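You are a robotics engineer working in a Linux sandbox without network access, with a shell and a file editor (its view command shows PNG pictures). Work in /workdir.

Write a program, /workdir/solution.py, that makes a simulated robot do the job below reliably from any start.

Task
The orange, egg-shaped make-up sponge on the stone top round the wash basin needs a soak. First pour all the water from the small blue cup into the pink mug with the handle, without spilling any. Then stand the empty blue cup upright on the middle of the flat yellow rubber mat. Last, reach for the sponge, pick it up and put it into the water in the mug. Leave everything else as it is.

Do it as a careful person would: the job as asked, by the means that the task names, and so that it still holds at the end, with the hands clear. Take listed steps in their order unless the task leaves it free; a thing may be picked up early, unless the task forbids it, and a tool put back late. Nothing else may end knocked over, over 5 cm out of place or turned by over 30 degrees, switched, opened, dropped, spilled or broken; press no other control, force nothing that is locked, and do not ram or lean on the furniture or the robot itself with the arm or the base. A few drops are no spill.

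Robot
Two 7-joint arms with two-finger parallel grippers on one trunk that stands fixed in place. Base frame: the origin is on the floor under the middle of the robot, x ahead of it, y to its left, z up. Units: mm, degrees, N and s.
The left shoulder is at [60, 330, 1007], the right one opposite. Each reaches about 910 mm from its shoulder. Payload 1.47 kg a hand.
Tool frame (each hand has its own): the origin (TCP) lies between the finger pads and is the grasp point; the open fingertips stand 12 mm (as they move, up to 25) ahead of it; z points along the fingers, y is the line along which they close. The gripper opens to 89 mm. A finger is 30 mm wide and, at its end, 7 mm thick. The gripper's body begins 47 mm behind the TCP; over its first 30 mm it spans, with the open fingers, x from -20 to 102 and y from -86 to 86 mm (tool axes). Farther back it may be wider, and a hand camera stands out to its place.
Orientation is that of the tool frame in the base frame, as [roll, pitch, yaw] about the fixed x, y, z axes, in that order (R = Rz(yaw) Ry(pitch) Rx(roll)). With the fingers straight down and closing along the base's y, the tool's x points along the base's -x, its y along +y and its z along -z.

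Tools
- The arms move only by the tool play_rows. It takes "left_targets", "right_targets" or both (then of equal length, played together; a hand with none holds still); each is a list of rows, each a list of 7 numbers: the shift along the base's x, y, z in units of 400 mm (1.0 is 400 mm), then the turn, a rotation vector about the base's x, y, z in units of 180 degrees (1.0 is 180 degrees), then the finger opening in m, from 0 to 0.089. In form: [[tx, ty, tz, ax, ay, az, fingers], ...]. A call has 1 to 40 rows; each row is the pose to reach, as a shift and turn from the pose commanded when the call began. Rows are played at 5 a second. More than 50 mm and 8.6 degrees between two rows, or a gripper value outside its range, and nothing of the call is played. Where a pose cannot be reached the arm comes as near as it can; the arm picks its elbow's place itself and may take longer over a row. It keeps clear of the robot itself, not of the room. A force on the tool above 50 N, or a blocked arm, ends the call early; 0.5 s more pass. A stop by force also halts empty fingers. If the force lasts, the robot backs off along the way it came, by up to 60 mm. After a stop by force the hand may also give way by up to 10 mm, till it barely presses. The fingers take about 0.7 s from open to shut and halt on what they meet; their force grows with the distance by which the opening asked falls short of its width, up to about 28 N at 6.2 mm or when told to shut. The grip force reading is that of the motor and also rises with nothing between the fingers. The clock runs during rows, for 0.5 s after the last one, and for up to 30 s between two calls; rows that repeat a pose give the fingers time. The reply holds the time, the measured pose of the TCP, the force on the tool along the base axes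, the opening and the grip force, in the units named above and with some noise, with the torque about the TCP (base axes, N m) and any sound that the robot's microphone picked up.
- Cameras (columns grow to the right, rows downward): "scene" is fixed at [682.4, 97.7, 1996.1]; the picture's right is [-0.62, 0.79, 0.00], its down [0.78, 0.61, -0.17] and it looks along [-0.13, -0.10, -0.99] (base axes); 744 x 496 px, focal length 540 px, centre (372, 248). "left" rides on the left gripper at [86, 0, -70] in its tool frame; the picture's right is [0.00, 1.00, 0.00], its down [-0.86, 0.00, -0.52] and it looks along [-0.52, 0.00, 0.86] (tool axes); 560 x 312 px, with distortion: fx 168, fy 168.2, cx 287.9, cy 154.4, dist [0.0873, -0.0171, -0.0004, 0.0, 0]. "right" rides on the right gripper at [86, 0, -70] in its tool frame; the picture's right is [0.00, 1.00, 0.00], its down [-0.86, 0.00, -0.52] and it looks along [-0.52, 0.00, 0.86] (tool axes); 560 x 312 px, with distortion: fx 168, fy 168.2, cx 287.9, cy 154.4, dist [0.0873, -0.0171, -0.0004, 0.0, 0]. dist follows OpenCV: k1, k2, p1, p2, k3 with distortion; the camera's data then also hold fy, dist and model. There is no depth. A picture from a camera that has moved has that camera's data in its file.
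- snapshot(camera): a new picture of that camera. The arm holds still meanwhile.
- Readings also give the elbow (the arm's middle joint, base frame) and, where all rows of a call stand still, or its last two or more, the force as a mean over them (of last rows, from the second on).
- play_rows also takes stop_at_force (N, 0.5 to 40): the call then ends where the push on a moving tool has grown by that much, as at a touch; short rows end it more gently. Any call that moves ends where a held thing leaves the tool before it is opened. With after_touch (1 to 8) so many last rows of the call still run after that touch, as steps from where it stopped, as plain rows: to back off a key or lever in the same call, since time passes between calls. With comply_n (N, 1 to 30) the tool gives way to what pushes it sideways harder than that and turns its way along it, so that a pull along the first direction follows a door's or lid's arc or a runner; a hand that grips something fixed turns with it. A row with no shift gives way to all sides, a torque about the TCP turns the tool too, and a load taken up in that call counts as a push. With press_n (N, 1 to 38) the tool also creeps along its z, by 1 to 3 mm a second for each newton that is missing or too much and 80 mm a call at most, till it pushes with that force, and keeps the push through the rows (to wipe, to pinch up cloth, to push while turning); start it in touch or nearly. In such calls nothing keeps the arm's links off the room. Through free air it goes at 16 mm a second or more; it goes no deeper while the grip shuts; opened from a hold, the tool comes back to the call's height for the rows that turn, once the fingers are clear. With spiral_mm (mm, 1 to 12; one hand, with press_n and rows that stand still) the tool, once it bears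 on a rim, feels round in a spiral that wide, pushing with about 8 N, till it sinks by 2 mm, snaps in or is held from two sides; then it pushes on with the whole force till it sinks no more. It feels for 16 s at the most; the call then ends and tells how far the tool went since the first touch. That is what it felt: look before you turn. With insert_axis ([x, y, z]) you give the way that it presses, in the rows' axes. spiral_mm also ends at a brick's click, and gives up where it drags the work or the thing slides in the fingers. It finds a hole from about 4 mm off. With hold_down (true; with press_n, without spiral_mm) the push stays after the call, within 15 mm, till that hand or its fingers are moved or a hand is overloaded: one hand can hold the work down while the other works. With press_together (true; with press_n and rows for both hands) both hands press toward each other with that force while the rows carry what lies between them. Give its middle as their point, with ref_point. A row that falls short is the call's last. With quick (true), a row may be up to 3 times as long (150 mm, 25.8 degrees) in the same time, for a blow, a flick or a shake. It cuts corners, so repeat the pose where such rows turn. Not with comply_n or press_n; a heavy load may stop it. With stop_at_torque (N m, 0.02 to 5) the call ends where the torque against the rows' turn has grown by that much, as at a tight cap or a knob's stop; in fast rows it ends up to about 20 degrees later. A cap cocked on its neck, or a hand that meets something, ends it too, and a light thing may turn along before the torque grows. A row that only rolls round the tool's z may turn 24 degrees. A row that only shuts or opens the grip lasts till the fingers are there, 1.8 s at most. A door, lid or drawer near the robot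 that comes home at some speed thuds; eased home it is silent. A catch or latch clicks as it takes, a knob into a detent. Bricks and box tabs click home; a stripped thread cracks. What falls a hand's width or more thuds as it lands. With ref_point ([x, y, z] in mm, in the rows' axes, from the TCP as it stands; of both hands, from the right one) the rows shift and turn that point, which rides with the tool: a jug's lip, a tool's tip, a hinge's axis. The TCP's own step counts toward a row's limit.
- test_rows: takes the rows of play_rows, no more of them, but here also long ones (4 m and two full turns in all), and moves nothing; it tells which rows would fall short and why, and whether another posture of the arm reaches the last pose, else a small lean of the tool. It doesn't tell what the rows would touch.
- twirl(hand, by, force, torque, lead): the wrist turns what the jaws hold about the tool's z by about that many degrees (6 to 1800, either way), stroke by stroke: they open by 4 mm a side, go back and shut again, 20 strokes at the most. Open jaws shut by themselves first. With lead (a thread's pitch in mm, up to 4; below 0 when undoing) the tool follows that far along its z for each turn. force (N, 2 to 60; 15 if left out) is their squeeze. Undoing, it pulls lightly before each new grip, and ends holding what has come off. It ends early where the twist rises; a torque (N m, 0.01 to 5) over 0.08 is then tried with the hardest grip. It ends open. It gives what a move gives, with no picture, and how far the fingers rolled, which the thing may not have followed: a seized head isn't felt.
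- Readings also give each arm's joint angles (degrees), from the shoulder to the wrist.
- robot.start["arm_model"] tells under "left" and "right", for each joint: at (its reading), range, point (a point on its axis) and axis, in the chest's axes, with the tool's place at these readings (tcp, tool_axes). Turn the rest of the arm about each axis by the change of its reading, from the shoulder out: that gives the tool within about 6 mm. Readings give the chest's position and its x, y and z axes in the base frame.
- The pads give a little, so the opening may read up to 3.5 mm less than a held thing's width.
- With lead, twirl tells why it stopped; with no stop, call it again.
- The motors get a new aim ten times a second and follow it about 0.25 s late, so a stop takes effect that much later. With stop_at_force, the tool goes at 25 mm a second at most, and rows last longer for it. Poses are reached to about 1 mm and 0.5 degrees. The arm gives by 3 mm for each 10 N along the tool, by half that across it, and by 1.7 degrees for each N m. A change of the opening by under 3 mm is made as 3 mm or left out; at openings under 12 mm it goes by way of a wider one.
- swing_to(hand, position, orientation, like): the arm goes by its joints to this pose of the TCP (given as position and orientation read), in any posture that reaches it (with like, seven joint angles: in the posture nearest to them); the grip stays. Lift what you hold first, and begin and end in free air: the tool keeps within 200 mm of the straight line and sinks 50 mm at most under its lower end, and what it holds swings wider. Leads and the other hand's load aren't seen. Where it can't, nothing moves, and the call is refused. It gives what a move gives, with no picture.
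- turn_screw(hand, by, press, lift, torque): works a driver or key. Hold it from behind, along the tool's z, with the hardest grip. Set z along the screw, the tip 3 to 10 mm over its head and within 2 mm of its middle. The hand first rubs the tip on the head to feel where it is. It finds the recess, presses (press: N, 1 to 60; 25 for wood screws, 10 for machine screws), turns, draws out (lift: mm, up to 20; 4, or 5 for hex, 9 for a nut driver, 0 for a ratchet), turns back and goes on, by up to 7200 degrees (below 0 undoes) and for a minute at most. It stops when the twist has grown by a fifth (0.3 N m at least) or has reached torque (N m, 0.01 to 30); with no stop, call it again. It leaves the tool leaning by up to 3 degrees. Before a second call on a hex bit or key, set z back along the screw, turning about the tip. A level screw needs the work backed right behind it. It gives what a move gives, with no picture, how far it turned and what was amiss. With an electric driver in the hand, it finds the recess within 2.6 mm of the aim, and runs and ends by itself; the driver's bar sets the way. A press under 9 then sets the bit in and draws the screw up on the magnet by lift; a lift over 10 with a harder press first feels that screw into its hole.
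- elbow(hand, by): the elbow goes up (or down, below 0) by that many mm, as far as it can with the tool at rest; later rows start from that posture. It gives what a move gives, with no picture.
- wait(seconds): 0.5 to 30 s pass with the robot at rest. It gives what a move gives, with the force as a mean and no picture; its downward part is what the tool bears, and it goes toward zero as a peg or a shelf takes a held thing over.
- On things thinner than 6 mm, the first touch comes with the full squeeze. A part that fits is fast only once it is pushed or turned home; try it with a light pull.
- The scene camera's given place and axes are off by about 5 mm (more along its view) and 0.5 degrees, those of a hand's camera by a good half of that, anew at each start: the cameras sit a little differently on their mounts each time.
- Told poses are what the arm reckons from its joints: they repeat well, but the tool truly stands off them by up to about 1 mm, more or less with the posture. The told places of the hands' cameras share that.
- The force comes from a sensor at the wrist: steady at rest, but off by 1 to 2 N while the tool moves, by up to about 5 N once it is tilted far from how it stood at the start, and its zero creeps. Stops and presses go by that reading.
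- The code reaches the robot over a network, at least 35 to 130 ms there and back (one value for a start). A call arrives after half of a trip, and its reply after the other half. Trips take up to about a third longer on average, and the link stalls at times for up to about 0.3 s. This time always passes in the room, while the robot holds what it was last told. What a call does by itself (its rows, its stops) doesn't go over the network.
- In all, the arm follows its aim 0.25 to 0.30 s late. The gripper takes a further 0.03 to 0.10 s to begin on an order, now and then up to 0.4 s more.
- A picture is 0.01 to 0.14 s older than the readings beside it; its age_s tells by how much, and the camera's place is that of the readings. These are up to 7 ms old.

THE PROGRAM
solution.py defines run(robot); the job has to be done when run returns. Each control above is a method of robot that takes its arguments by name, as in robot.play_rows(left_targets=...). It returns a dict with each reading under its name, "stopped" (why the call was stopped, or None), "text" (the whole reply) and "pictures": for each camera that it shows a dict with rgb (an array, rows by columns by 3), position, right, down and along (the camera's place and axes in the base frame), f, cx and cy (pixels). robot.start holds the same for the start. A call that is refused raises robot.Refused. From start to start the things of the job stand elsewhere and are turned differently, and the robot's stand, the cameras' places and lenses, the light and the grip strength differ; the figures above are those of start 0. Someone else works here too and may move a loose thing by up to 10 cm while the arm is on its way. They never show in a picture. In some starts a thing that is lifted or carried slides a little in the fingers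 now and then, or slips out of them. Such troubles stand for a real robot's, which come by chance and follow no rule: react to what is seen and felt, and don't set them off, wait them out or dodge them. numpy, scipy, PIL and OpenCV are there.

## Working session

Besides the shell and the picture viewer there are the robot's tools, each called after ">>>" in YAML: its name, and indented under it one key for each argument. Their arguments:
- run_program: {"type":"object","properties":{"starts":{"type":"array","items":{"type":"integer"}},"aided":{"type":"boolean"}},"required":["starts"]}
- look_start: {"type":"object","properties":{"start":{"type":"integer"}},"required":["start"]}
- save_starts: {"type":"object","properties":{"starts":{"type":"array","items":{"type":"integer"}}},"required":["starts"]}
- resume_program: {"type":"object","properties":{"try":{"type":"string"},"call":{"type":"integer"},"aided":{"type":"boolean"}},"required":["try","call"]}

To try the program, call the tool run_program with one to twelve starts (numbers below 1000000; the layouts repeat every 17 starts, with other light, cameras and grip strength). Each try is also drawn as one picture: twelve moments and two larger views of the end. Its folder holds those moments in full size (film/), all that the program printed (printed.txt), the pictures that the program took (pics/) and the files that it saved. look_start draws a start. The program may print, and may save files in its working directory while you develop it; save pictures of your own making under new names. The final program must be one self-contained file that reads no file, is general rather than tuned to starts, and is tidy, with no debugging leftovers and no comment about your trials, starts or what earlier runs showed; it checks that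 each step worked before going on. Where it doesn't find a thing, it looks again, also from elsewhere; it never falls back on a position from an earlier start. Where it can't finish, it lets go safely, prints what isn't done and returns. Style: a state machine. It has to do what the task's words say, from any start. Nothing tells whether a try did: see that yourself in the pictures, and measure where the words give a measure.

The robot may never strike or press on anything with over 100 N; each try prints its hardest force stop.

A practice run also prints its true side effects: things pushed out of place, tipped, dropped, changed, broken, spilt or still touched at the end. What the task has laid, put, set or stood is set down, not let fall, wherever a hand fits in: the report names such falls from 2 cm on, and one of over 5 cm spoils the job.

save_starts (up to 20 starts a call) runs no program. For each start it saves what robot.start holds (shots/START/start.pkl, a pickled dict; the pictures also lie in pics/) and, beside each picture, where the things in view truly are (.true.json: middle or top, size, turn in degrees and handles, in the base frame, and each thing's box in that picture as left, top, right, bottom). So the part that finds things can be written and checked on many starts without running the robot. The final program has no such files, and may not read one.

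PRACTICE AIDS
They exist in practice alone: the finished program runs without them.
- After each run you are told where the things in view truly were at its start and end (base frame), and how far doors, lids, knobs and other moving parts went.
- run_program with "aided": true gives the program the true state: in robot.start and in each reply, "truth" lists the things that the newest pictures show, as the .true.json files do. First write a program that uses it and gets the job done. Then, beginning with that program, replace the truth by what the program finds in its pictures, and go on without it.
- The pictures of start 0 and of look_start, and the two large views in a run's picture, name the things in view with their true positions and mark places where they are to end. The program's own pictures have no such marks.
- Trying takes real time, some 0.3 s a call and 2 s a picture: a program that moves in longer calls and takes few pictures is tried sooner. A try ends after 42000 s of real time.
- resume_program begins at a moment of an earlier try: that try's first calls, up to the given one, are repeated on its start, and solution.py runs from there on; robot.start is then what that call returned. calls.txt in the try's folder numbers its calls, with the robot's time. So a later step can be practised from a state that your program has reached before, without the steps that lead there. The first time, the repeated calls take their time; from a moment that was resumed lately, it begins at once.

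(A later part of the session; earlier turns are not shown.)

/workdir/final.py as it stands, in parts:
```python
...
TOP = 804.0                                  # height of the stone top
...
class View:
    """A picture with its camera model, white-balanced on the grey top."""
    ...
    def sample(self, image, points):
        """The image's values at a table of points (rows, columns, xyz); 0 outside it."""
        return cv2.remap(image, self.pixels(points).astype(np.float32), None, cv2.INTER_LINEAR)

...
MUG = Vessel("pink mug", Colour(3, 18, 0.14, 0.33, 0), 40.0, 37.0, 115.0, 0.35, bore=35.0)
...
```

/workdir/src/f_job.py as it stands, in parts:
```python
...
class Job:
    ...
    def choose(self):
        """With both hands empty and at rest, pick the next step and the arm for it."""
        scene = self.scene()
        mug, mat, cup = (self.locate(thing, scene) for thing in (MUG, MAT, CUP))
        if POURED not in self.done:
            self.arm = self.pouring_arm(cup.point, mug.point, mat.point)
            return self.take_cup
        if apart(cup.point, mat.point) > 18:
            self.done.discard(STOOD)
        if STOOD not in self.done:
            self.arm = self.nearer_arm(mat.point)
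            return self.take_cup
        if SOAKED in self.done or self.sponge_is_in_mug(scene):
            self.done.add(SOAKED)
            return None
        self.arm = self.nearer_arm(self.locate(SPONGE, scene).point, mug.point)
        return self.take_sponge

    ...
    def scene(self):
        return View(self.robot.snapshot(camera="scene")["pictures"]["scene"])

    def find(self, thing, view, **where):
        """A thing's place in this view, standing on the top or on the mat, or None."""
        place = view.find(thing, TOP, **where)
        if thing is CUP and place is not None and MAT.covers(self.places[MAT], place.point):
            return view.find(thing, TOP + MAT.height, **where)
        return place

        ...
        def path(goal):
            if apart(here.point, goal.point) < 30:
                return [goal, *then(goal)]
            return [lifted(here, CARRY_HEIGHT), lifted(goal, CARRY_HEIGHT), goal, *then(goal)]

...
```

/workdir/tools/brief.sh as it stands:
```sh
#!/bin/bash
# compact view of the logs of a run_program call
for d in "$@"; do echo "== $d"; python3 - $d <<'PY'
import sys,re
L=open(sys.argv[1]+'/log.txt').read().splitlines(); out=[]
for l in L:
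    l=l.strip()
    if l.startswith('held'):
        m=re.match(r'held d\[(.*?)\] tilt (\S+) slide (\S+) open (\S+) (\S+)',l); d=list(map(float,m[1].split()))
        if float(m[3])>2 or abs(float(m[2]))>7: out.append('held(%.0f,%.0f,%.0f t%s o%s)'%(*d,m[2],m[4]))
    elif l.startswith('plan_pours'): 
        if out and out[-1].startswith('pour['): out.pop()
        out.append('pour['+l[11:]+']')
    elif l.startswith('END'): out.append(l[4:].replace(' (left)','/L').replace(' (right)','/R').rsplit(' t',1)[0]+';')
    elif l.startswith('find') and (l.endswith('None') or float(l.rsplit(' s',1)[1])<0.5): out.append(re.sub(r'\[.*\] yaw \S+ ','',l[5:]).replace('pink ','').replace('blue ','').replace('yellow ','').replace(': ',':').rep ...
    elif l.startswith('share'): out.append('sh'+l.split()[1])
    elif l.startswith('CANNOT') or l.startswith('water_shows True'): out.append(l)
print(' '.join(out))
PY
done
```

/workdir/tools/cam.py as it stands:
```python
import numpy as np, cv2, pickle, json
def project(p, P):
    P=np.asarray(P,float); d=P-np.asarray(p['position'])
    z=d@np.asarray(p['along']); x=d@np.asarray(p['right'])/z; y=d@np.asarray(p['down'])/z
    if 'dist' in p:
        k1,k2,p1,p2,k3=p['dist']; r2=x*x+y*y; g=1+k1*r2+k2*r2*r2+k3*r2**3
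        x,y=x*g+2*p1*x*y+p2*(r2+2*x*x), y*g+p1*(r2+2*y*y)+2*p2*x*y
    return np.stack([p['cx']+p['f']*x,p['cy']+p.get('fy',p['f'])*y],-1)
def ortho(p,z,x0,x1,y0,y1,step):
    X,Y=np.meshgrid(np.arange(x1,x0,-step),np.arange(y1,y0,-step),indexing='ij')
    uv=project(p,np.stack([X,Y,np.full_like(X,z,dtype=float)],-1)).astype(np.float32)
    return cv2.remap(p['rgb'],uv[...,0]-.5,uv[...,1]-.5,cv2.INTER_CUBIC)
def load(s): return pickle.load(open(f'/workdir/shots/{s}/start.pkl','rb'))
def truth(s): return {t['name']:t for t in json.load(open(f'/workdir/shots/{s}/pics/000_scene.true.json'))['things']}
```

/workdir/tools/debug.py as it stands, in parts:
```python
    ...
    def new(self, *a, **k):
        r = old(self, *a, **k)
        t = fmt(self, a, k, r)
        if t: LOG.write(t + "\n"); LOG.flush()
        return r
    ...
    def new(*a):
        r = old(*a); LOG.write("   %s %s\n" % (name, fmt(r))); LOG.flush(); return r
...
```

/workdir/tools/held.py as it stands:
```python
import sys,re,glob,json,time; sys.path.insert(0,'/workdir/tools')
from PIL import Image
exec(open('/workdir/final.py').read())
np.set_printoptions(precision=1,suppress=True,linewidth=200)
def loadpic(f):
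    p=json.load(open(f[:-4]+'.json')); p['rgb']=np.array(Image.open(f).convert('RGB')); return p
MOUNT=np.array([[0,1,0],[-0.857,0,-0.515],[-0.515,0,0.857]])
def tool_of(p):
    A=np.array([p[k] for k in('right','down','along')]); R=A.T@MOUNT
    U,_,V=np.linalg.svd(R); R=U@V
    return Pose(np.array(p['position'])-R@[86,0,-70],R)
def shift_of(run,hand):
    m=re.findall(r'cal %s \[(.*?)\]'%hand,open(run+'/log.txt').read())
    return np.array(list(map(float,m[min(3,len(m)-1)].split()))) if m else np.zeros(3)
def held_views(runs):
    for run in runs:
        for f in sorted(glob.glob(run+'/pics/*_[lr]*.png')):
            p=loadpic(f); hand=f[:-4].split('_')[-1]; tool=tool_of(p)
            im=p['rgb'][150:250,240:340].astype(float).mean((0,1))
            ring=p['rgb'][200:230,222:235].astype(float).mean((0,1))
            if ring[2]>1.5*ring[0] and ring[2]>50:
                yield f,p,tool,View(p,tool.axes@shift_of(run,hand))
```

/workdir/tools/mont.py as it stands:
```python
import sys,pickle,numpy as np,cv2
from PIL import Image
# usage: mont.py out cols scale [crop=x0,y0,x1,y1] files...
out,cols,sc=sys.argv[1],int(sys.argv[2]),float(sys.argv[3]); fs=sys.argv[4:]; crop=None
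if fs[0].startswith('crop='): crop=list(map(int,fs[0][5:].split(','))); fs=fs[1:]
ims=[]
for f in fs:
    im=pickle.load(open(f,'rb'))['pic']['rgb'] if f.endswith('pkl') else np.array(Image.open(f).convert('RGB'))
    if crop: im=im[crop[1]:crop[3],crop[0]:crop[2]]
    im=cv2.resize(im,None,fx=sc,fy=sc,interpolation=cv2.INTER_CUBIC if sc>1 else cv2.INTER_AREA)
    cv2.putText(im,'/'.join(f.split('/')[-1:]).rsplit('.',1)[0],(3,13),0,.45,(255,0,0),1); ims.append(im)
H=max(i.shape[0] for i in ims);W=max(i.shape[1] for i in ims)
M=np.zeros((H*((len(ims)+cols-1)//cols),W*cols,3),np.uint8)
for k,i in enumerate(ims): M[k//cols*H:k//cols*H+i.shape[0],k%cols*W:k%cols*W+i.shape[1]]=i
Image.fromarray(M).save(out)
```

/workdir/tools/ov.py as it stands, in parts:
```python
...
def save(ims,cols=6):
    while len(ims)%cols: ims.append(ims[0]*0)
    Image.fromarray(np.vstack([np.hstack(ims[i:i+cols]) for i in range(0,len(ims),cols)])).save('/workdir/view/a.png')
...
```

>>> run_program:
  starts: [1000,1001,1002,1003,1004,1005,1006,1007,1008,1009,1010,1016]

```text
start 1000: the program ran to its end; ended at 112 s after 71 calls; force stops 0; side effects: none; picture: runs/017_start1000/film.png
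truly, at the start (base frame, mm): dosing cup middle [579.0, -199.0, 834.0], turned 140.0 degrees; pink tooth mug middle [562.0, 103.0, 862.0], turned 73.0 degrees; silicone soap mat middle [590.0, -350.0, 806.0], turned -90.0 degrees; make-up sponge middle [722.0, 326.0, 821.0]; face towel middle [675.0, -404.0, 1428.0], its own corners [[567.0, -492.0, 1338.0], [788.0, -330.0, 1352.0], [778.0, -326.0, 1303.0], [567.0, -485.0, 1317.0]], 9% lying open
truly, at the end (base frame, mm): dosing cup middle [589.0, -349.0, 838.0], turned 120.0 degrees; pink tooth mug middle [563.0, 103.0, 862.0], turned 73.0 degrees; silicone soap mat middle [590.0, -350.0, 806.0], turned -90.0 degrees; make-up sponge middle [562.0, 90.0, 831.0]; switch box cover middle [685.0, -504.0, 1219.0], turned to -0.0 degrees (shut 0.0, open 120.0); face mask sachet middle [572.0, -528.0, 878.0], turned 180.0 degrees; serum bottle middle [665.0, -510.0, 871.0], turned -65.0 degrees; face towel middle [675.0, -404.0, 1428.0], its own corners [[567.0, -492.0, 1338.0], [788.0, -330.0, 1352.0], [778.0, -326.0, 1303.0], [567.0, -485.0, 1317.0]], 9% lying open
truly, parts that move: switch box cover turns from 0 (shut) to 120 (open) degrees: -0 at the start, -0 to -0 on the way, -0 at the end; basin tap lever turns from 0 (shut) to 25 (open) degrees: -0 at the start, -0 to -0 on the way, -0 at the end
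done: pour the water into the mug
done: stand the cup on the mat
done: put the sponge into the mug

start 1001: the program ran to its end; ended at 127 s after 79 calls; force stops 0; side effects: none; picture: runs/017_start1001/film.png
truly, at the start (base frame, mm): dosing cup middle [571.0, -172.0, 834.0], turned -106.0 degrees; pink tooth mug middle [594.0, 224.0, 862.0], turned 71.0 degrees; silicone soap mat middle [576.0, -410.0, 806.0], turned 175.0 degrees; make-up sponge middle [732.0, 287.0, 821.0]
truly, at the end (base frame, mm): dosing cup middle [576.0, -407.0, 838.0], turned -150.0 degrees; pink tooth mug middle [594.0, 224.0, 862.0], turned 71.0 degrees; silicone soap mat middle [576.0, -410.0, 806.0], turned 175.0 degrees; make-up sponge middle [586.0, 195.0, 828.0]; face mask sachet middle [572.0, -578.0, 878.0], turned -180.0 degrees; face mask sachet middle [575.0, -587.0, 879.0], turned -180.0 degrees; serum cap middle [665.0, -560.0, 937.0], turned -65.0 degrees
truly, parts that move: switch box cover turns from 0 (shut) to 120 (open) degrees: -0 at the start, -0 to -0 on the way, -0 at the end; vanity left door turns from 0 (shut) to 100 (open) degrees: 0 at the start, 0 to 0 on the way, 0 at the end; basin tap lever turns from 0 (shut) to 25 (open) degrees: -0 at the start, -0 to -0 on the way, -0 at the end
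stand_cup: the right arm can't reach the cup's place
stand_cup: the right arm can't reach the cup's place
done: pour the water into the mug
done: stand the cup on the mat
done: put the sponge into the mug

start 1002: the program ran to its end; ended at 105 s after 65 calls; force stops 0; side effects: none; picture: runs/017_start1002/film.png
truly, at the start (base frame, mm): dosing cup middle [572.0, 11.0, 834.0], turned 61.0 degrees; pink tooth mug middle [559.0, 175.0, 862.0], turned -166.0 degrees; silicone soap mat middle [590.0, -300.0, 806.0], turned -90.0 degrees; make-up sponge middle [702.0, 318.0, 821.0]; face towel middle [675.0, -354.0, 1428.0], its own corners [[567.0, -442.0, 1338.0], [788.0, -280.0, 1352.0], [778.0, -276.0, 1303.0], [567.0, -435.0, 1317.0]], 9% lying open
truly, at the end (base frame, mm): dosing cup middle [585.0, -298.0, 838.0], turned 34.0 degrees; pink tooth mug middle [559.0, 175.0, 862.0], turned -166.0 degrees; silicone soap mat middle [590.0, -300.0, 806.0], turned -90.0 degrees; make-up sponge middle [579.0, 183.0, 830.0]; face mask sachet middle [572.0, -478.0, 878.0], turned 180.0 degrees; hair oil cap middle [732.0, -473.0, 954.0], turned -80.0 degrees; face towel middle [675.0, -354.0, 1428.0], its own corners [[567.0, -442.0, 1338.0], [788.0, -280.0, 1352.0], [778.0, -276.0, 1303.0], [567.0, -435.0, 1317.0]], 9% lying open
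truly, parts that move: switch box cover turns from 0 (shut) to 120 (open) degrees: -0 at the start, -0 to -0 on the way, -0 at the end; vanity left door turns from 0 (shut) to 100 (open) degrees: 0 at the start, 0 to 0 on the way, 0 at the end; basin tap lever turns from 0 (shut) to 25 (open) degrees: -0 at the start, -0 to -0 on the way, -0 at the end
done: pour the water into the mug
done: stand the cup on the mat
done: put the sponge into the mug

start 1003: the program ran to its end; ended at 103 s after 65 calls; force stops 0; side effects: none; picture: runs/017_start1003/film.png
truly, at the start (base frame, mm): dosing cup middle [566.0, -34.0, 834.0], turned -104.0 degrees; pink tooth mug middle [579.0, 220.0, 862.0], turned 135.0 degrees; silicone soap mat middle [637.0, -341.0, 806.0], turned 90.0 degrees; make-up sponge middle [697.0, 348.0, 821.0]
truly, at the end (base frame, mm): dosing cup middle [631.0, -342.0, 838.0], turned -145.0 degrees; pink tooth mug middle [579.0, 220.0, 862.0], turned 135.0 degrees; silicone soap mat middle [637.0, -341.0, 806.0], turned 90.0 degrees; make-up sponge middle [587.0, 214.0, 828.0]; face mask sachet middle [572.0, -528.0, 878.0], turned 180.0 degrees; face mask sachet middle [575.0, -537.0, 879.0], turned 180.0 degrees; serum cap middle [665.0, -510.0, 937.0], turned -65.0 degrees; serum bottle middle [665.0, -510.0, 871.0], turned -65.0 degrees; face towel middle [675.0, -404.0, 1428.0], its own corners [[567.0, -492.0, 1338.0], [788.0, -330.0, 1352.0], [778.0, -326.0, 1303.0], [567.0, -485.0, 1317.0]], 9% lying open; hair oil cap middle [732.0, -523.0, 954.0], turned -80.0 degrees
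truly, parts that move: switch box cover turns from 0 (shut) to 120 (open) degrees: -0 at the start, -0 to -0 on the way, -0 at the end; vanity left door turns from 0 (shut) to 100 (open) degrees: 0 at the start, 0 to 0 on the way, 0 at the end; basin tap lever turns from 0 (shut) to 25 (open) degrees: -0 at the start, -0 to -0 on the way, -0 at the end
done: pour the water into the mug
done: stand the cup on the mat
done: put the sponge into the mug

start 1004: the program ran to its end; ended at 155 s after 93 calls; force stops 0; side effects: none; picture: runs/017_start1004/film.png
truly, at the start (base frame, mm): dosing cup middle [566.0, -88.0, 834.0], turned -179.0 degrees; pink tooth mug middle [671.0, 195.0, 862.0], turned -124.0 degrees; silicone soap mat middle [590.0, -400.0, 806.0], turned -90.0 degrees; make-up sponge middle [860.0, 277.0, 821.0]
truly, at the end (base frame, mm): dosing cup middle [586.0, -401.0, 838.0], turned 146.0 degrees; pink tooth mug middle [671.0, 196.0, 862.0], turned -124.0 degrees; silicone soap mat middle [590.0, -400.0, 806.0], turned -90.0 degrees; make-up sponge middle [690.0, 216.0, 830.0]; switch box cover middle [685.0, -554.0, 1219.0], turned to -0.0 degrees (shut 0.0, open 120.0); face mask sachet middle [572.0, -578.0, 878.0], turned 180.0 degrees; face towel middle [675.0, -454.0, 1428.0], its own corners [[567.0, -542.0, 1338.0], [788.0, -380.0, 1352.0], [778.0, -376.0, 1303.0], [567.0, -535.0, 1317.0]], 9% lying open
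truly, parts that move: switch box cover turns from 0 (shut) to 120 (open) degrees: -0 at the start, -0 to -0 on the way, -0 at the end; vanity left door turns from 0 (shut) to 100 (open) degrees: 0 at the start, 0 to 0 on the way, 0 at the end; basin tap lever turns from 0 (shut) to 25 (open) degrees: -0 at the start, -0 to -0 on the way, -0 at the end
done: pour the water into the mug
done: stand the cup on the mat
done: put the sponge into the mug

start 1005: the program ran to its end; ended at 149 s after 92 calls; force stops 0; side effects: none; picture: runs/017_start1005/film.png
truly, at the start (base frame, mm): dosing cup middle [565.0, -3.0, 834.0], turned -40.0 degrees; pink tooth mug middle [630.0, 340.0, 862.0], turned -180.0 degrees; silicone soap mat middle [590.0, -350.0, 806.0], turned -90.0 degrees; make-up sponge middle [780.0, 393.0, 821.0]
truly, at the end (base frame, mm): dosing cup middle [587.0, -350.0, 838.0], turned -73.0 degrees; pink tooth mug middle [630.0, 340.0, 862.0], turned -180.0 degrees; silicone soap mat middle [590.0, -350.0, 806.0], turned -90.0 degrees; make-up sponge middle [654.0, 346.0, 831.0]; face mask sachet middle [572.0, -528.0, 878.0], turned 180.0 degrees; face mask sachet middle [575.0, -537.0, 879.0], turned 180.0 degrees; serum cap middle [665.0, -510.0, 937.0], turned -65.0 degrees; serum bottle middle [665.0, -510.0, 871.0], turned -65.0 degrees; hair oil cap middle [732.0, -523.0, 954.0], turned -80.0 degrees
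truly, parts that move: switch box cover turns from 0 (shut) to 120 (open) degrees: -0 at the start, -0 to -0 on the way, -0 at the end; vanity left door turns from 0 (shut) to 100 (open) degrees: 0 at the start, 0 to 0 on the way, 0 at the end; basin tap lever turns from 0 (shut) to 25 (open) degrees: -0 at the start, -0 to -0 on the way, -0 at the end
done: pour the water into the mug
done: stand the cup on the mat
done: put the sponge into the mug

start 1006: the program ran to its end; ended at 106 s after 65 calls; force stops 0; side effects: none; picture: runs/017_start1006/film.png
truly, at the start (base frame, mm): dosing cup middle [727.0, -378.0, 834.0], turned 81.0 degrees; pink tooth mug middle [551.0, -92.0, 862.0], turned 76.0 degrees; silicone soap mat middle [590.0, -400.0, 806.0], turned -90.0 degrees; make-up sponge middle [780.0, 348.0, 821.0]
truly, at the end (base frame, mm): dosing cup middle [585.0, -401.0, 838.0], turned 66.0 degrees; pink tooth mug middle [551.0, -92.0, 862.0], turned 77.0 degrees; silicone soap mat middle [590.0, -400.0, 806.0], turned -90.0 degrees; make-up sponge middle [541.0, -113.0, 829.0]; face mask sachet middle [572.0, -578.0, 878.0], turned -180.0 degrees; face mask sachet middle [575.0, -587.0, 879.0], turned -180.0 degrees; serum cap middle [665.0, -560.0, 937.0], turned -65.0 degrees; face towel middle [675.0, -454.0, 1428.0], its own corners [[567.0, -542.0, 1338.0], [788.0, -380.0, 1352.0], [778.0, -376.0, 1303.0], [567.0, -535.0, 1317.0]], 9% lying open
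truly, parts that move: switch box cover turns from 0 (shut) to 120 (open) degrees: -0 at the start, -0 to -0 on the way, -0 at the end; basin tap lever turns from 0 (shut) to 25 (open) degrees: -0 at the start, -0 to -0 on the way, -0 at the end
done: pour the water into the mug
done: stand the cup on the mat
done: put the sponge into the mug

start 1007: the program ran to its end; ended at 112 s after 71 calls; force stops 0; side effects: spilled 1 ml, and the words allow no drop; picture: runs/017_start1007/film.png
truly, at the start (base frame, mm): dosing cup middle [544.0, -209.0, 834.0], turned -27.0 degrees; pink tooth mug middle [558.0, 84.0, 862.0], turned 45.0 degrees; silicone soap mat middle [625.0, -373.0, 806.0], turned 92.0 degrees; make-up sponge middle [847.0, 273.0, 821.0]
truly, at the end (base frame, mm): dosing cup middle [621.0, -372.0, 838.0], turned -43.0 degrees; pink tooth mug middle [559.0, 84.0, 862.0], turned 41.0 degrees; silicone soap mat middle [625.0, -373.0, 806.0], turned 92.0 degrees; make-up sponge middle [539.0, 70.0, 831.0]; face mask sachet middle [572.0, -578.0, 878.0], turned -180.0 degrees; face mask sachet middle [575.0, -587.0, 879.0], turned -180.0 degrees; serum cap middle [665.0, -560.0, 937.0], turned -65.0 degrees; face towel middle [675.0, -454.0, 1428.0], its own corners [[567.0, -542.0, 1338.0], [788.0, -380.0, 1352.0], [778.0, -376.0, 1303.0], [567.0, -535.0, 1317.0]], 9% lying open
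truly, parts that move: switch box cover turns from 0 (shut) to 120 (open) degrees: -0 at the start, -0 to -0 on the way, -0 at the end; vanity right door turns from 0 (shut) to 84 (open) degrees: 0 at the start, 0 to 0 on the way, 0 at the end; basin tap lever turns from 0 (shut) to 25 (open) degrees: -0 at the start, -0 to -0 on the way, -0 at the end
done: pour the water into the mug
done: stand the cup on the mat
done: put the sponge into the mug

start 1008: the program ran to its end; ended at 109 s after 69 calls; force stops 0; side effects: none; picture: runs/017_start1008/film.png
truly, at the start (base frame, mm): dosing cup middle [551.0, -85.0, 834.0], turned 135.0 degrees; pink tooth mug middle [632.0, 190.0, 862.0], turned -164.0 degrees; silicone soap mat middle [594.0, -302.0, 806.0], turned -2.0 degrees; make-up sponge middle [795.0, 294.0, 821.0]
truly, at the end (base frame, mm): dosing cup middle [591.0, -304.0, 838.0], turned 81.0 degrees; pink tooth mug middle [632.0, 190.0, 862.0], turned -164.0 degrees; silicone soap mat middle [594.0, -302.0, 806.0], turned -2.0 degrees; make-up sponge middle [659.0, 200.0, 828.0]; face mask sachet middle [572.0, -528.0, 878.0], turned 180.0 degrees; face mask sachet middle [575.0, -537.0, 879.0], turned 180.0 degrees; serum cap middle [665.0, -510.0, 937.0], turned -65.0 degrees; serum bottle middle [665.0, -510.0, 871.0], turned -65.0 degrees; face towel middle [675.0, -404.0, 1428.0], its own corners [[567.0, -492.0, 1338.0], [788.0, -330.0, 1352.0], [778.0, -326.0, 1303.0], [567.0, -485.0, 1317.0]], 9% lying open
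truly, parts that move: switch box cover turns from 0 (shut) to 120 (open) degrees: -0 at the start, -0 to -0 on the way, -0 at the end; vanity left door turns from 0 (shut) to 100 (open) degrees: 0 at the start, 0 to 0 on the way, 0 at the end; basin tap lever turns from 0 (shut) to 25 (open) degrees: -0 at the start, -0 to -0 on the way, -0 at the end
stand_cup: the right arm can't reach the cup's place
done: pour the water into the mug
done: stand the cup on the mat
done: put the sponge into the mug

start 1009: the program ran to its end; ended at 107 s after 71 calls; force stops 0; side effects: none; picture: runs/017_start1009/film.png
truly, at the start (base frame, mm): dosing cup middle [557.0, -45.0, 834.0], turned 116.0 degrees; pink tooth mug middle [578.0, 104.0, 862.0], turned -11.0 degrees; silicone soap mat middle [573.0, -308.0, 806.0], turned -119.0 degrees; make-up sponge middle [669.0, 223.0, 821.0]; face towel middle [675.0, -404.0, 1428.0], its own corners [[567.0, -492.0, 1338.0], [788.0, -330.0, 1352.0], [778.0, -326.0, 1303.0], [567.0, -485.0, 1317.0]], 9% lying open
truly, at the end (base frame, mm): dosing cup middle [571.0, -306.0, 838.0], turned 89.0 degrees; pink tooth mug middle [578.0, 105.0, 862.0], turned -11.0 degrees; silicone soap mat middle [573.0, -308.0, 806.0], turned -119.0 degrees; make-up sponge middle [560.0, 106.0, 829.0]; face mask sachet middle [572.0, -528.0, 878.0], turned 180.0 degrees; face mask sachet middle [575.0, -537.0, 879.0], turned 180.0 degrees; serum cap middle [665.0, -510.0, 937.0], turned -65.0 degrees; serum bottle middle [665.0, -510.0, 871.0], turned -65.0 degrees; face towel middle [675.0, -404.0, 1428.0], its own corners [[567.0, -492.0, 1338.0], [788.0, -330.0, 1352.0], [778.0, -326.0, 1303.0], [567.0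, -485.0, 1317.0]], 9% lying open; hair oil cap middle [732.0, -523.0, 954.0], turned -80.0 degrees
truly, parts that move: switch box cover turns from 0 (shut) to 120 (open) degrees: -0 at the start, -0 to -0 on the way, -0 at the end; vanity left door turns from 0 (shut) to 100 (open) degrees: 0 at the start, 0 to 0 on the way, 0 at the end; basin tap lever turns from 0 (shut) to 25 (open) degrees: -0 at the start, -0 to -0 on the way, -0 at the end
done: pour the water into the mug
done: stand the cup on the mat
done: put the sponge into the mug

start 1010: the program ran to its end; ended at 112 s after 72 calls; force stops 0; side effects: none; picture: runs/017_start1010/film.png
truly, at the start (base frame, mm): dosing cup middle [522.0, -182.0, 834.0], turned -26.0 degrees; pink tooth mug middle [592.0, 108.0, 862.0], turned -158.0 degrees; silicone soap mat middle [590.0, -400.0, 806.0], turned -90.0 degrees; make-up sponge middle [793.0, 232.0, 821.0]
truly, at the end (base frame, mm): dosing cup middle [587.0, -400.0, 838.0], turned -42.0 degrees; pink tooth mug middle [592.0, 108.0, 862.0], turned -158.0 degrees; silicone soap mat middle [590.0, -400.0, 806.0], turned -90.0 degrees; make-up sponge middle [611.0, 106.0, 828.0]; face mask sachet middle [572.0, -578.0, 878.0], turned 180.0 degrees; face mask sachet middle [575.0, -587.0, 879.0], turned 180.0 degrees; serum cap middle [665.0, -560.0, 937.0], turned -65.0 degrees; face towel middle [675.0, -454.0, 1428.0], its own corners [[567.0, -542.0, 1338.0], [788.0, -380.0, 1352.0], [778.0, -376.0, 1303.0], [567.0, -535.0, 1317.0]], 9% lying open
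truly, parts that move: switch box cover turns from 0 (shut) to 120 (open) degrees: -0 at the start, -0 to -0 on the way, -0 at the end; vanity left door turns from 0 (shut) to 100 (open) degrees: 0 at the start, 0 to 0 on the way, 0 at the end; vanity right door turns from 0 (shut) to 84 (open) degrees: 0 at the start, 0 to 0 on the way, 0 at the end; basin tap lever turns from 0 (shut) to 25 (open) degrees: -0 at the start, -0 to -0 on the way, -0 at the end
done: pour the water into the mug
done: stand the cup on the mat
done: put the sponge into the mug

start 1016: the program ran to its end; ended at 139 s after 88 calls; force stops 0; side effects: none; picture: runs/017_start1016/film.png
truly, at the start (base frame, mm): dosing cup middle [559.0, -73.0, 834.0], turned 25.0 degrees; pink tooth mug middle [714.0, 194.0, 862.0], turned 122.0 degrees; silicone soap mat middle [590.0, -400.0, 806.0], turned -90.0 degrees; make-up sponge middle [761.0, 351.0, 821.0]
truly, at the end (base frame, mm): dosing cup middle [586.0, -399.0, 838.0], turned -8.0 degrees; pink tooth mug middle [714.0, 194.0, 862.0], turned 122.0 degrees; silicone soap mat middle [590.0, -400.0, 806.0], turned -90.0 degrees; make-up sponge middle [735.0, 183.0, 828.0]; switch box cover middle [685.0, -554.0, 1219.0], turned to -0.0 degrees (shut 0.0, open 120.0); serum cap middle [665.0, -560.0, 937.0], turned -65.0 degrees; face towel middle [675.0, -454.0, 1428.0], its own corners [[567.0, -542.0, 1338.0], [788.0, -380.0, 1352.0], [778.0, -376.0, 1303.0], [567.0, -535.0, 1317.0]], 9% lying open
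truly, parts that move: switch box cover turns from 0 (shut) to 120 (open) degrees: -0 at the start, -0 to -0 on the way, -0 at the end; vanity left door turns from 0 (shut) to 100 (open) degrees: 0 at the start, 0 to 0 on the way, 0 at the end; basin tap lever turns from 0 (shut) to 25 (open) degrees: -0 at the start, -0 to -0 on the way, -0 at the end; shampoo pump slides from 0 (shut) to 14 (open) mm: -0 at the start, -0 to -0 on the way, -0 at the end
done: pour the water into the mug
done: stand the cup on the mat
done: put the sponge into the mug
```

```bash
cd /workdir; tools/brief.sh runs/017_* | sed 's/begin\/R; //; s/take_cup/tc/g; s/take_sponge/ts/g; s/choose/ch/g'
```

```text
== runs/017_start1000
pour[34: 1.37 h30 28 0.6] ch/R; tc/R; pour[27: 1.37 h50 -28 -0.6] held(2,-1,5 t4.0 o56.2) pour/R; stand_cup/R; sh0.00 ch/L; sh1.00 ts/L; sh1.00 sh1.00 sh0.12 sh0.44 soak/L; ch/L;
== runs/017_start1001
pour[28: 1.49 h54 -40 -0.5] ch/R; tc/R; held(0,-0,-4 t4.0 o57.6) pour[59: 0.88 h75 28 0.3] mug-scene:s0.49 pour/R; recover/R; recover/R; stand_cup/R; sh0.00 ch/L; sh1.00 ts/L; sh1.00 sh0.99 sh0.08 sh0.50 soak/L; ch/L;
== runs/017_start1002
pour[36: 1.46 h56 -40 -0.5] ch/R; tc/R; pour[55: 1.37 h55 28 0.3] mug-scene:s0.41 pour/R; stand_cup/R; sh0.00 ch/L; sh1.00 ts/L; sh1.00 sh0.08 sh0.50 soak/L; ch/L;
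== runs/017_start1003
pour[34: 1.46 h55 40 0.2] ch/R; tc/R; pour[52: 1.24 h65 28 0.3] pour/R; held(4,-0,2 t-4.0 o53.6) stand_cup/R; sh0.00 ch/L; sh1.00 ts/L; sh1.00 sh0.06 sh0.51 soak/L; ch/L;
== runs/017_start1004
pour[[]] ch/L; tc/L; pour[43: 1.12 h-41 -28 -0.3] pour/L; stand_cup/L; put_cup_back/L; ch/R; tc/R; stand_cup/R; sh0.00 ch/L; sh0.98 ts/L; sh0.95 sh0.97 sh0.01 sh0.51 soak/L; ch/L;
== runs/017_start1005
pour[[]] ch/L; tc/L; pour[6: 1.42 h1 28 0.2] pour/L; stand_cup/L; put_cup_back/L; ch/R; tc/R; stand_cup/R; sh0.00 ch/L; sh1.00 ts/L; sh0.99 sh0.97 sh0.12 sh0.54 soak/L; ch/L;
== runs/017_start1006
pour[19: 1.30 h24 -28 -0.3] ch/R; tc/R; pour[29: 1.30 h14 -28 -0.0] held(3,0,2 t2.0 o54.5) pour/R; stand_cup/R; sh0.00 ch/L; sh1.00 ts/L; sh1.00 sh0.18 sh0.46 soak/L; ch/L;
== runs/017_start1007
pour[30: 1.40 h40 28 0.2] ch/R; tc/R; pour[14: 1.40 h40 -28 -0.2] pour/R; stand_cup/R; sh0.00 ch/L; sh1.00 ts/L; sh0.99 sh0.96 sh0.29 sh0.48 soak/L; ch/L;
== runs/017_start1008
pour[12: 1.52 h42 40 0.5] ch/R; tc/R; pour[50: 0.98 h72 28 0.4] pour/R; held(1,-1,2 t-2.0 o54.1) recover/R; stand_cup/R; sh0.00 ch/L; sh1.00 ts/L; sh0.98 sh0.05 sh0.51 soak/L; ch/L;
== runs/017_start1009
pour[34: 1.37 h52 -28 -0.6] ch/R; tc/R; pour[35: 1.37 h51 -28 -0.6] pour/R; stand_cup/R; sh0.00 ch/L; sh1.00 ts/L; sh1.00 sh0.99 sh0.10 sh0.49 soak/L; ch/L;
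== runs/017_start1010
pour[38: 1.41 h48 -28 -0.5] ch/R; tc/R; pour[51: 1.40 h29 28 0.6] held(-1,-0,6 t2.0 o53.5) pour/R; pour[55: 1.41 h39 28 0.3] pour/R; stand_cup/R; sh0.00 ch/L; sh0.98 ts/L; sh0.98 sh0.12 sh0.48 soak/L; ch/L;
== runs/017_start1016
pour[[]] ch/L; tc/L; pour[50: 1.37 h-13 28 0.3] pour/L; stand_cup/L; put_cup_back/L; ch/R; tc/R; stand_cup/R; sh0.00 ch/L; sh1.00 ts/L; sh0.98 sh0.07 sh0.53 soak/L; ch/L;
```

```bash
cd /workdir; grep -v "cal " runs/017_start1007/log.txt | sed -n 8,36p | cut -c1-120; ls runs/017_start1007/pics | grep png | tr '\n' ' '; cat tools/wet2.py; grep -n "ortho" -A8 tools/cam.py | head -30
```

```text
END choose (right) t7
   find blue cup hand: [ 543.2 -209.6] yaw 0 s0.98
   move t15 [ 481.9 -225.2  864.1] q[ 15  25  -1 167   0 -76   0] 
   find blue cup hand: [ 542.5 -209.9] yaw 0 s0.98
   move t18 [ 543.  -210.1  836. ] q[ 15  34   0 153   0 -72   0] 
   find blue cup hand: [ 543.9 -209. ] yaw 0 s0.99
   grip 61 -> 60.7 0.0N at [ 542.7 -210.3  835.5] F[0.4, 0.3, 0.6]
   grip 50 -> 56.1 20.3N at [ 542.7 -210.4  835.7] F[0.4, 0.0, 0.7]
   held d[ 1.5  0.2 -0.5] tilt 2.0 slide 1.6 open 56.1 20N
   move t22 [ 542.6 -210.   860.5] q[ 14  28   0 155   0 -68   0] 
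   held d[ 1.2 -0.2 -0.4] tilt 2.0 slide 0.4 open 56.1 19N
END take_cup (right) t22
   move t26 [527.8 -59.2 968.9] q[ 22   6   8 152   0 -42   0] 
   find pink mug hand: [545.   70.3] yaw 0 s0.85
   held d[ 1.3 -0.7 -1.1] tilt 2.0 slide 0.8 open 56.1 20N
   plan_pours 14: 1.40 h40 -28 -0.2
   move t30 [504.4  63.1 973.1] q[ 32  10  13 140  12 -31  -7] 
   find pink mug scene: [543.6  71.6] yaw 0 s0.60
   held d[ 1.4 -0.5 -1.1] tilt 2.0 slide 0.2 open 56.1 19N
   held d[ 1.5  0.1 -0.8] tilt 2.0 slide 0.7 open 56.1 18N
   water_shows False
END pour (right) t43
   move t46 [ 481.1 -204.7  969.3] q[ 17 -10   0 171   2 -46  -1] 
   find yellow mat hand: [ 622.4 -372.7] yaw 92 s0.82
   held d[ 1.5  0.4 -1.2] tilt 0.0 slide 0.5 open 56.1 19N
   move t51 [ 620.  -372.6  860.2] q[  4  32 -10 143  -3 -60   6] 
   held d[ 1.7  0.3 -1.8] tilt 2.0 slide 0.6 open 56.1 20N
   find yellow mat scene: [ 631.4 -363.9] yaw 93 s0.77
   move t54 [ 620.2 -372.2  840. ] q[  4  36  -9 142  -2 -63   6] TOUCH
000_left.png 000_right.png 000_scene.png 004_scene.png 007_right.png 009_right.png 012_right.png 015_right.png 017_right.png 020_right.png 021_right.png 024_scene.png 025_right.png 031_right.png 033_right.png 034_right.png 037_right.png 038_scene.png 043_right.png 048_scene.png 050_left.png 054_left.png 056_left.png 060_left.png 063_left.png 064_left.png 073_left.png 080_left.png 083_left.png 087_scene.png import sys,glob; sys.path.insert(0,'/workdir/tools')
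from cam import *
from PIL import Image
ims=[]
for r in sys.argv[1:]:
    g=lambda n:pickle.load(open(f'{r}/{n}.pkl','rb'))['pic']['rgb'].astype(np.float32).mean(2)
    a,b=g('before'),g('after')
    W=np.eye(3,dtype=np.float32); mask=np.zeros(a.shape,np.uint8); mask[:150,100:460]=1
    _,W=cv2.findTransformECC(a,b,W,cv2.MOTION_HOMOGRAPHY,(3,50,1e-5),mask,3)
    b=cv2.warpPerspective(b,W,a.shape[::-1],flags=cv2.INTER_LINEAR|cv2.WARP_INVERSE_MAP)
    d=np.clip(128+5*cv2.GaussianBlur(b-a*np.median((b/(a+1))[:150]),(0,0),1.),0,255).astype(np.uint8)[20:200,130:440]
    d=cv2.cvtColor(d,cv2.COLOR_GRAY2RGB)
    cv2.putText(d,r.split('start')[-1]+' '+open(r+'/printed.txt').read()[:26],(5,15),0,.45,(255,0,0),1); ims.append(d)
while len(ims)%4: ims.append(ims[0]*0)
Image.fromarray(np.vstack([np.hstack(ims[i:i+4]) for i in range(0,len(ims),4)])).save('/workdir/view/a.png')
9:def ortho(p,z,x0,x1,y0,y1,step):
10-    X,Y=np.meshgrid(np.arange(x1,x0,-step),np.arange(y1,y0,-step),indexing='ij')
11-    uv=project(p,np.stack([X,Y,np.full_like(X,z,dtype=float)],-1)).astype(np.float32)
12-    return cv2.remap(p['rgb'],uv[...,0]-.5,uv[...,1]-.5,cv2.INTER_CUBIC)
13-def load(s): return pickle.load(open(f'/workdir/shots/{s}/start.pkl','rb'))
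14-def truth(s): return {t['name']:t for t in json.load(open(f'/workdir/shots/{s}/pics/000_scene.true.json'))['things']}
```

```bash
cd /workdir; cat > tools/wet3.py <<'EOF'
# scene pictures round the mug: before, and the differences after the pour and at the end
import sys; sys.path.insert(0,'/workdir/tools')
from mugset import *
def crop(f,m,r=110,step=.8):
    v=View(loadpic(f)); x,y=np.meshgrid(np.arange(r,-r,-step),np.arange(r,-r,-step),indexing='ij')
    return v.sample(loadpic(f)['rgb'].astype(np.float32),np.stack([m[0]+x,m[1]+y,0*x+TOP],-1))
rows=[]
for run in sys.argv[1:]:
    fs=sorted(glob.glob(run+'/pics/*scene.png')); m=View(loadpic(fs[1])).find(MUG).point
    a,b,c=(crop(f,m) for f in (fs[1],fs[-2],fs[-1]))
    d=lambda p:np.clip(128+4*cv2.GaussianBlur(p-a*np.median(p/(a+1)),(0,0),2),0,255)
    row=np.hstack([b,d(b),d(c)]).astype(np.uint8).copy(); cv2.putText(row,run.split('start')[-1],(3,15),0,.5,(255,0,0),1); rows.append(row)
Image.fromarray(np.vstack(rows)).save('view/a.png')
EOF
python3 tools/wet3.py runs/017_start1007 runs/014_start175; cp view/a.png view/b.png; P=runs/017_start1007/pics; python3 tools/mont.py view/c.png 2 1.1 $P/020_right.png $P/031_right.png $P/063_left.png $P/083_left.png; python3 -c "
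from PIL import Image
a,b=Image.open('view/b.png'),Image.open('view/c.png'); m=Image.new('RGB',(b.width,a.height+b.height)); m.paste(a,(0,0)); m.paste(b,(0,a.height)); m.save('view/a.png')"
```

```text
(no output)
```

View /workdir/view/a.png

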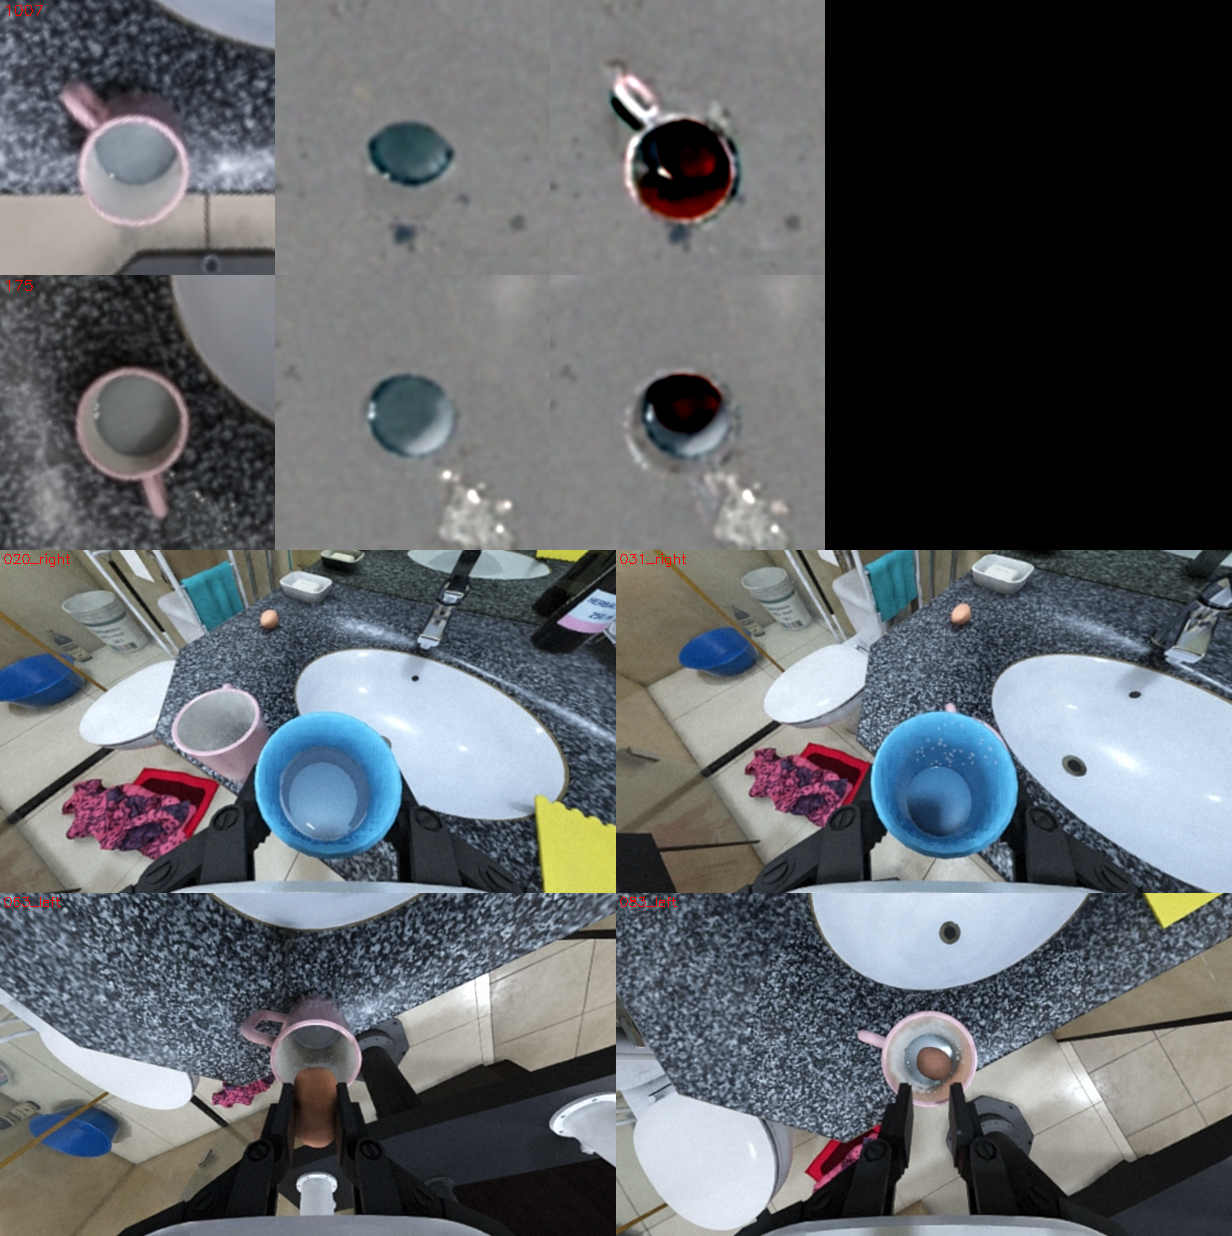

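```bash
cd /workdir; cat > tools/wet4.py <<'EOF'
# scene difference round the mug, after the pour
import sys; sys.path.insert(0,'/workdir/tools')
from mugset import *
def crop(f,m,r=120,step=1.2):
    p=loadpic(f); v=View(p); x,y=np.meshgrid(np.arange(r,-r,-step),np.arange(r,-r,-step),indexing='ij')
    return v.sample(p['rgb'].astype(np.float32),np.stack([m[0]+x-30,m[1]+y-15,0*x+TOP],-1))
ims=[]
for run in sys.argv[1:]:
    fs=sorted(glob.glob(run+'/pics/*scene.png')); log=open(run+'/log.txt').read()
    if 'water_shows' not in log: continue
    m=View(loadpic(fs[1])).find(MUG).point
    a,b=(crop(f,m) for f in (fs[1],fs[-1]))
    im=np.clip(128+5*cv2.GaussianBlur(b-a*np.median(b/(a+1)),(0,0),1.3),0,255).astype(np.uint8)
    pl=re.findall(r'plan_pours? (?:\d+: )?(.*)',log.split('water_shows')[0])[-1]
    cv2.putText(im,run.split('start')[-1]+' '+pl,(2,12),0,.4,(255,0,0),1); ims.append(im)
while len(ims)%7: ims.append(ims[0]*0)
Image.fromarray(np.vstack([np.hstack(ims[i:i+7]) for i in range(0,len(ims),7)])).save('view/a.png')
EOF
python3 tools/wet4.py runs/01[3-7]_*
```

```text
(no output)
```

View /workdir/view/a.png

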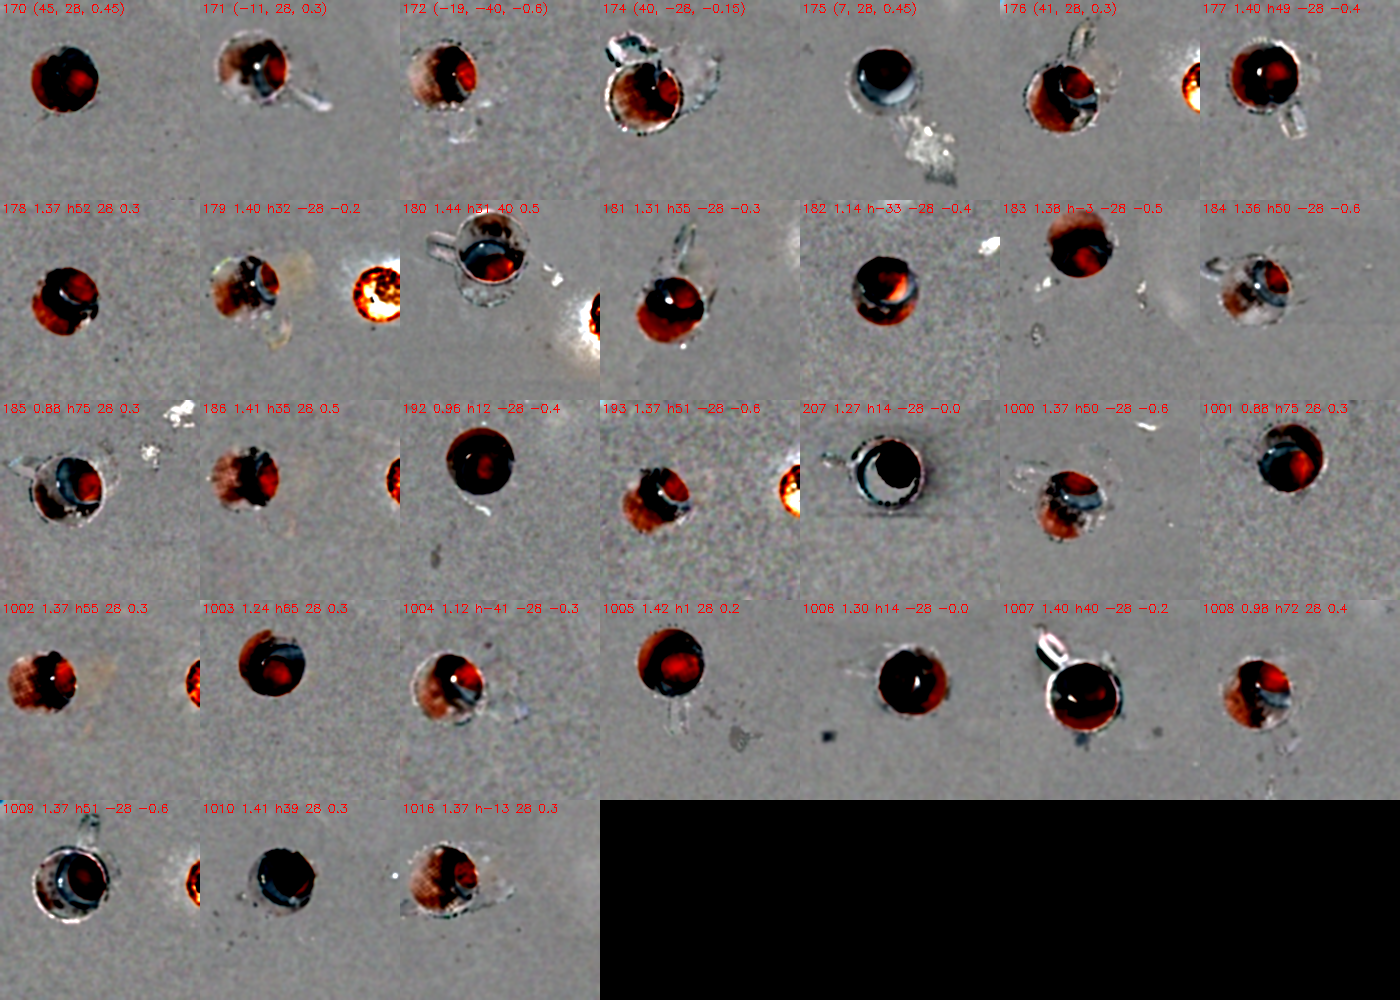

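```bash
cd /workdir; for d in runs/00[2-9]* runs/010_start0; do echo "$d: $(ls $d | grep -v 'calls.txt\|film\|pics\|printed\|solution' | tr '\n' ' ' | cut -c1-150)"; done; python3 -c "
import sys; sys.path.insert(0,'tools')
from cam import *
print(truth(3)['dosing cup']); print(truth(3)['pink tooth mug'])"
```

```text
runs/002_start0: g0_0.pkl g0_30.pkl g0_55.pkl g0_89.pkl g170.pkl g90.pkl h_0.pkl h_30.pkl h_55.pkl h_89.pkl 
runs/003_start0: cup_empty.pkl cup_far.pkl cup_held.pkl cup_in.pkl cup_near.pkl mat_far.pkl mat_near.pkl mug_far.pkl mug_over.pkl placed.pkl pour105.pkl pour25.pkl pou
runs/004_start0: cup_held.pkl pour105.pkl pour35.pkl pour65.pkl s_end.pkl s_pour105.pkl s_pour35.pkl s_pour65.pkl 
runs/005_start0: cup_held.pkl pour105.pkl s_end.pkl 
runs/005_start16: cup_held.pkl 
runs/006_start102: cup_held.pkl end.pkl pour105.pkl s_end.pkl 
runs/006_start119: cup_held.pkl end.pkl pour105.pkl s_end.pkl 
runs/006_start136: cup_held.pkl end.pkl pour105.pkl s_end.pkl 
runs/006_start17: cup_held.pkl end.pkl pour105.pkl s_end.pkl 
runs/006_start34: cup_held.pkl end.pkl pour105.pkl s_end.pkl 
runs/006_start51: cup_held.pkl end.pkl pour105.pkl s_end.pkl 
runs/006_start68: cup_held.pkl end.pkl pour105.pkl s_end.pkl 
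runs/006_start85: cup_held.pkl end.pkl pour105.pkl s_end.pkl 
runs/007_start102: after.pkl before.pkl done.pkl in_mug.pkl over_mug.pkl sp_far.pkl sp_held.pkl sp_near.pkl wet.pkl 
runs/007_start136: after.pkl before.pkl done.pkl in_mug.pkl over_mug.pkl sp_far.pkl sp_held.pkl sp_near.pkl wet.pkl 
runs/007_start17: after.pkl before.pkl done.pkl in_mug.pkl over_mug.pkl sp_far.pkl sp_held.pkl sp_near.pkl wet.pkl 
runs/007_start34: after.pkl before.pkl done.pkl in_mug.pkl over_mug.pkl sp_far.pkl sp_held.pkl sp_near.pkl wet.pkl 
runs/008_start16: before.pkl far.pkl held.pkl pour65.pkl 
runs/008_start33: before.pkl far.pkl held.pkl pour65.pkl 
runs/008_start50: before.pkl far.pkl held.pkl pour65.pkl 
runs/009_start21: after.pkl before.pkl far.pkl held.pkl pour105.pkl pour65.pkl 
runs/009_start4: after.pkl before.pkl far.pkl held.pkl pour105.pkl pour65.pkl 
runs/010_start0: after.pkl before.pkl 
{'name': 'dosing cup', 'centre': [727.0, -378.0, 834.0], 'size': [60.0, 57.0, 60.0], 'yaw': 81.0, 'tilt': 0, 'foot_top_z': [804.0, 864.0], 'box': [276, 164, 298, 187]}
{'name': 'pink tooth mug', 'centre': [551.0, -92.0, 862.0], 'size': [117.0, 78.0, 115.0], 'yaw': 76.0, 'tilt': 0, 'foot_top_z': [804.0, 919.0], 'handles': [[563.0, -42.0, 870.0]], 'box': [363, 214, 392, 258]}
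```

```bash
cd /workdir; ls runs/003_start0; python3 tools/mont.py view/a.png 4 1.3 crop=170,20,410,260 runs/003_start0/pour{55,65,85}.pkl runs/004_start0/pour65.pkl runs/008_start{16,33}/pour65.pkl runs/009_start{21,4}/pour65.pkl 2>&1 | tail -1
```

```text
calls.txt
cup_empty.pkl
cup_far.pkl
cup_held.pkl
cup_in.pkl
cup_near.pkl
film
film.png
mat_far.pkl
mat_near.pkl
mug_far.pkl
mug_over.pkl
pics
placed.pkl
pour105.pkl
pour25.pkl
pour40.pkl
pour55.pkl
pour70.pkl
pour85.pkl
printed.txt
s_mugfar.pkl
s_near.pkl
s_pour105.pkl
s_pour25.pkl
s_pour40.pkl
s_pour55.pkl
s_pour70.pkl
s_pour85.pkl
s_sp.pkl
solution.py
sp_far.pkl
sp_near.pkl
FileNotFoundError: [Errno 2] No such file or directory: 'runs/003_start0/pour65.pkl'
```

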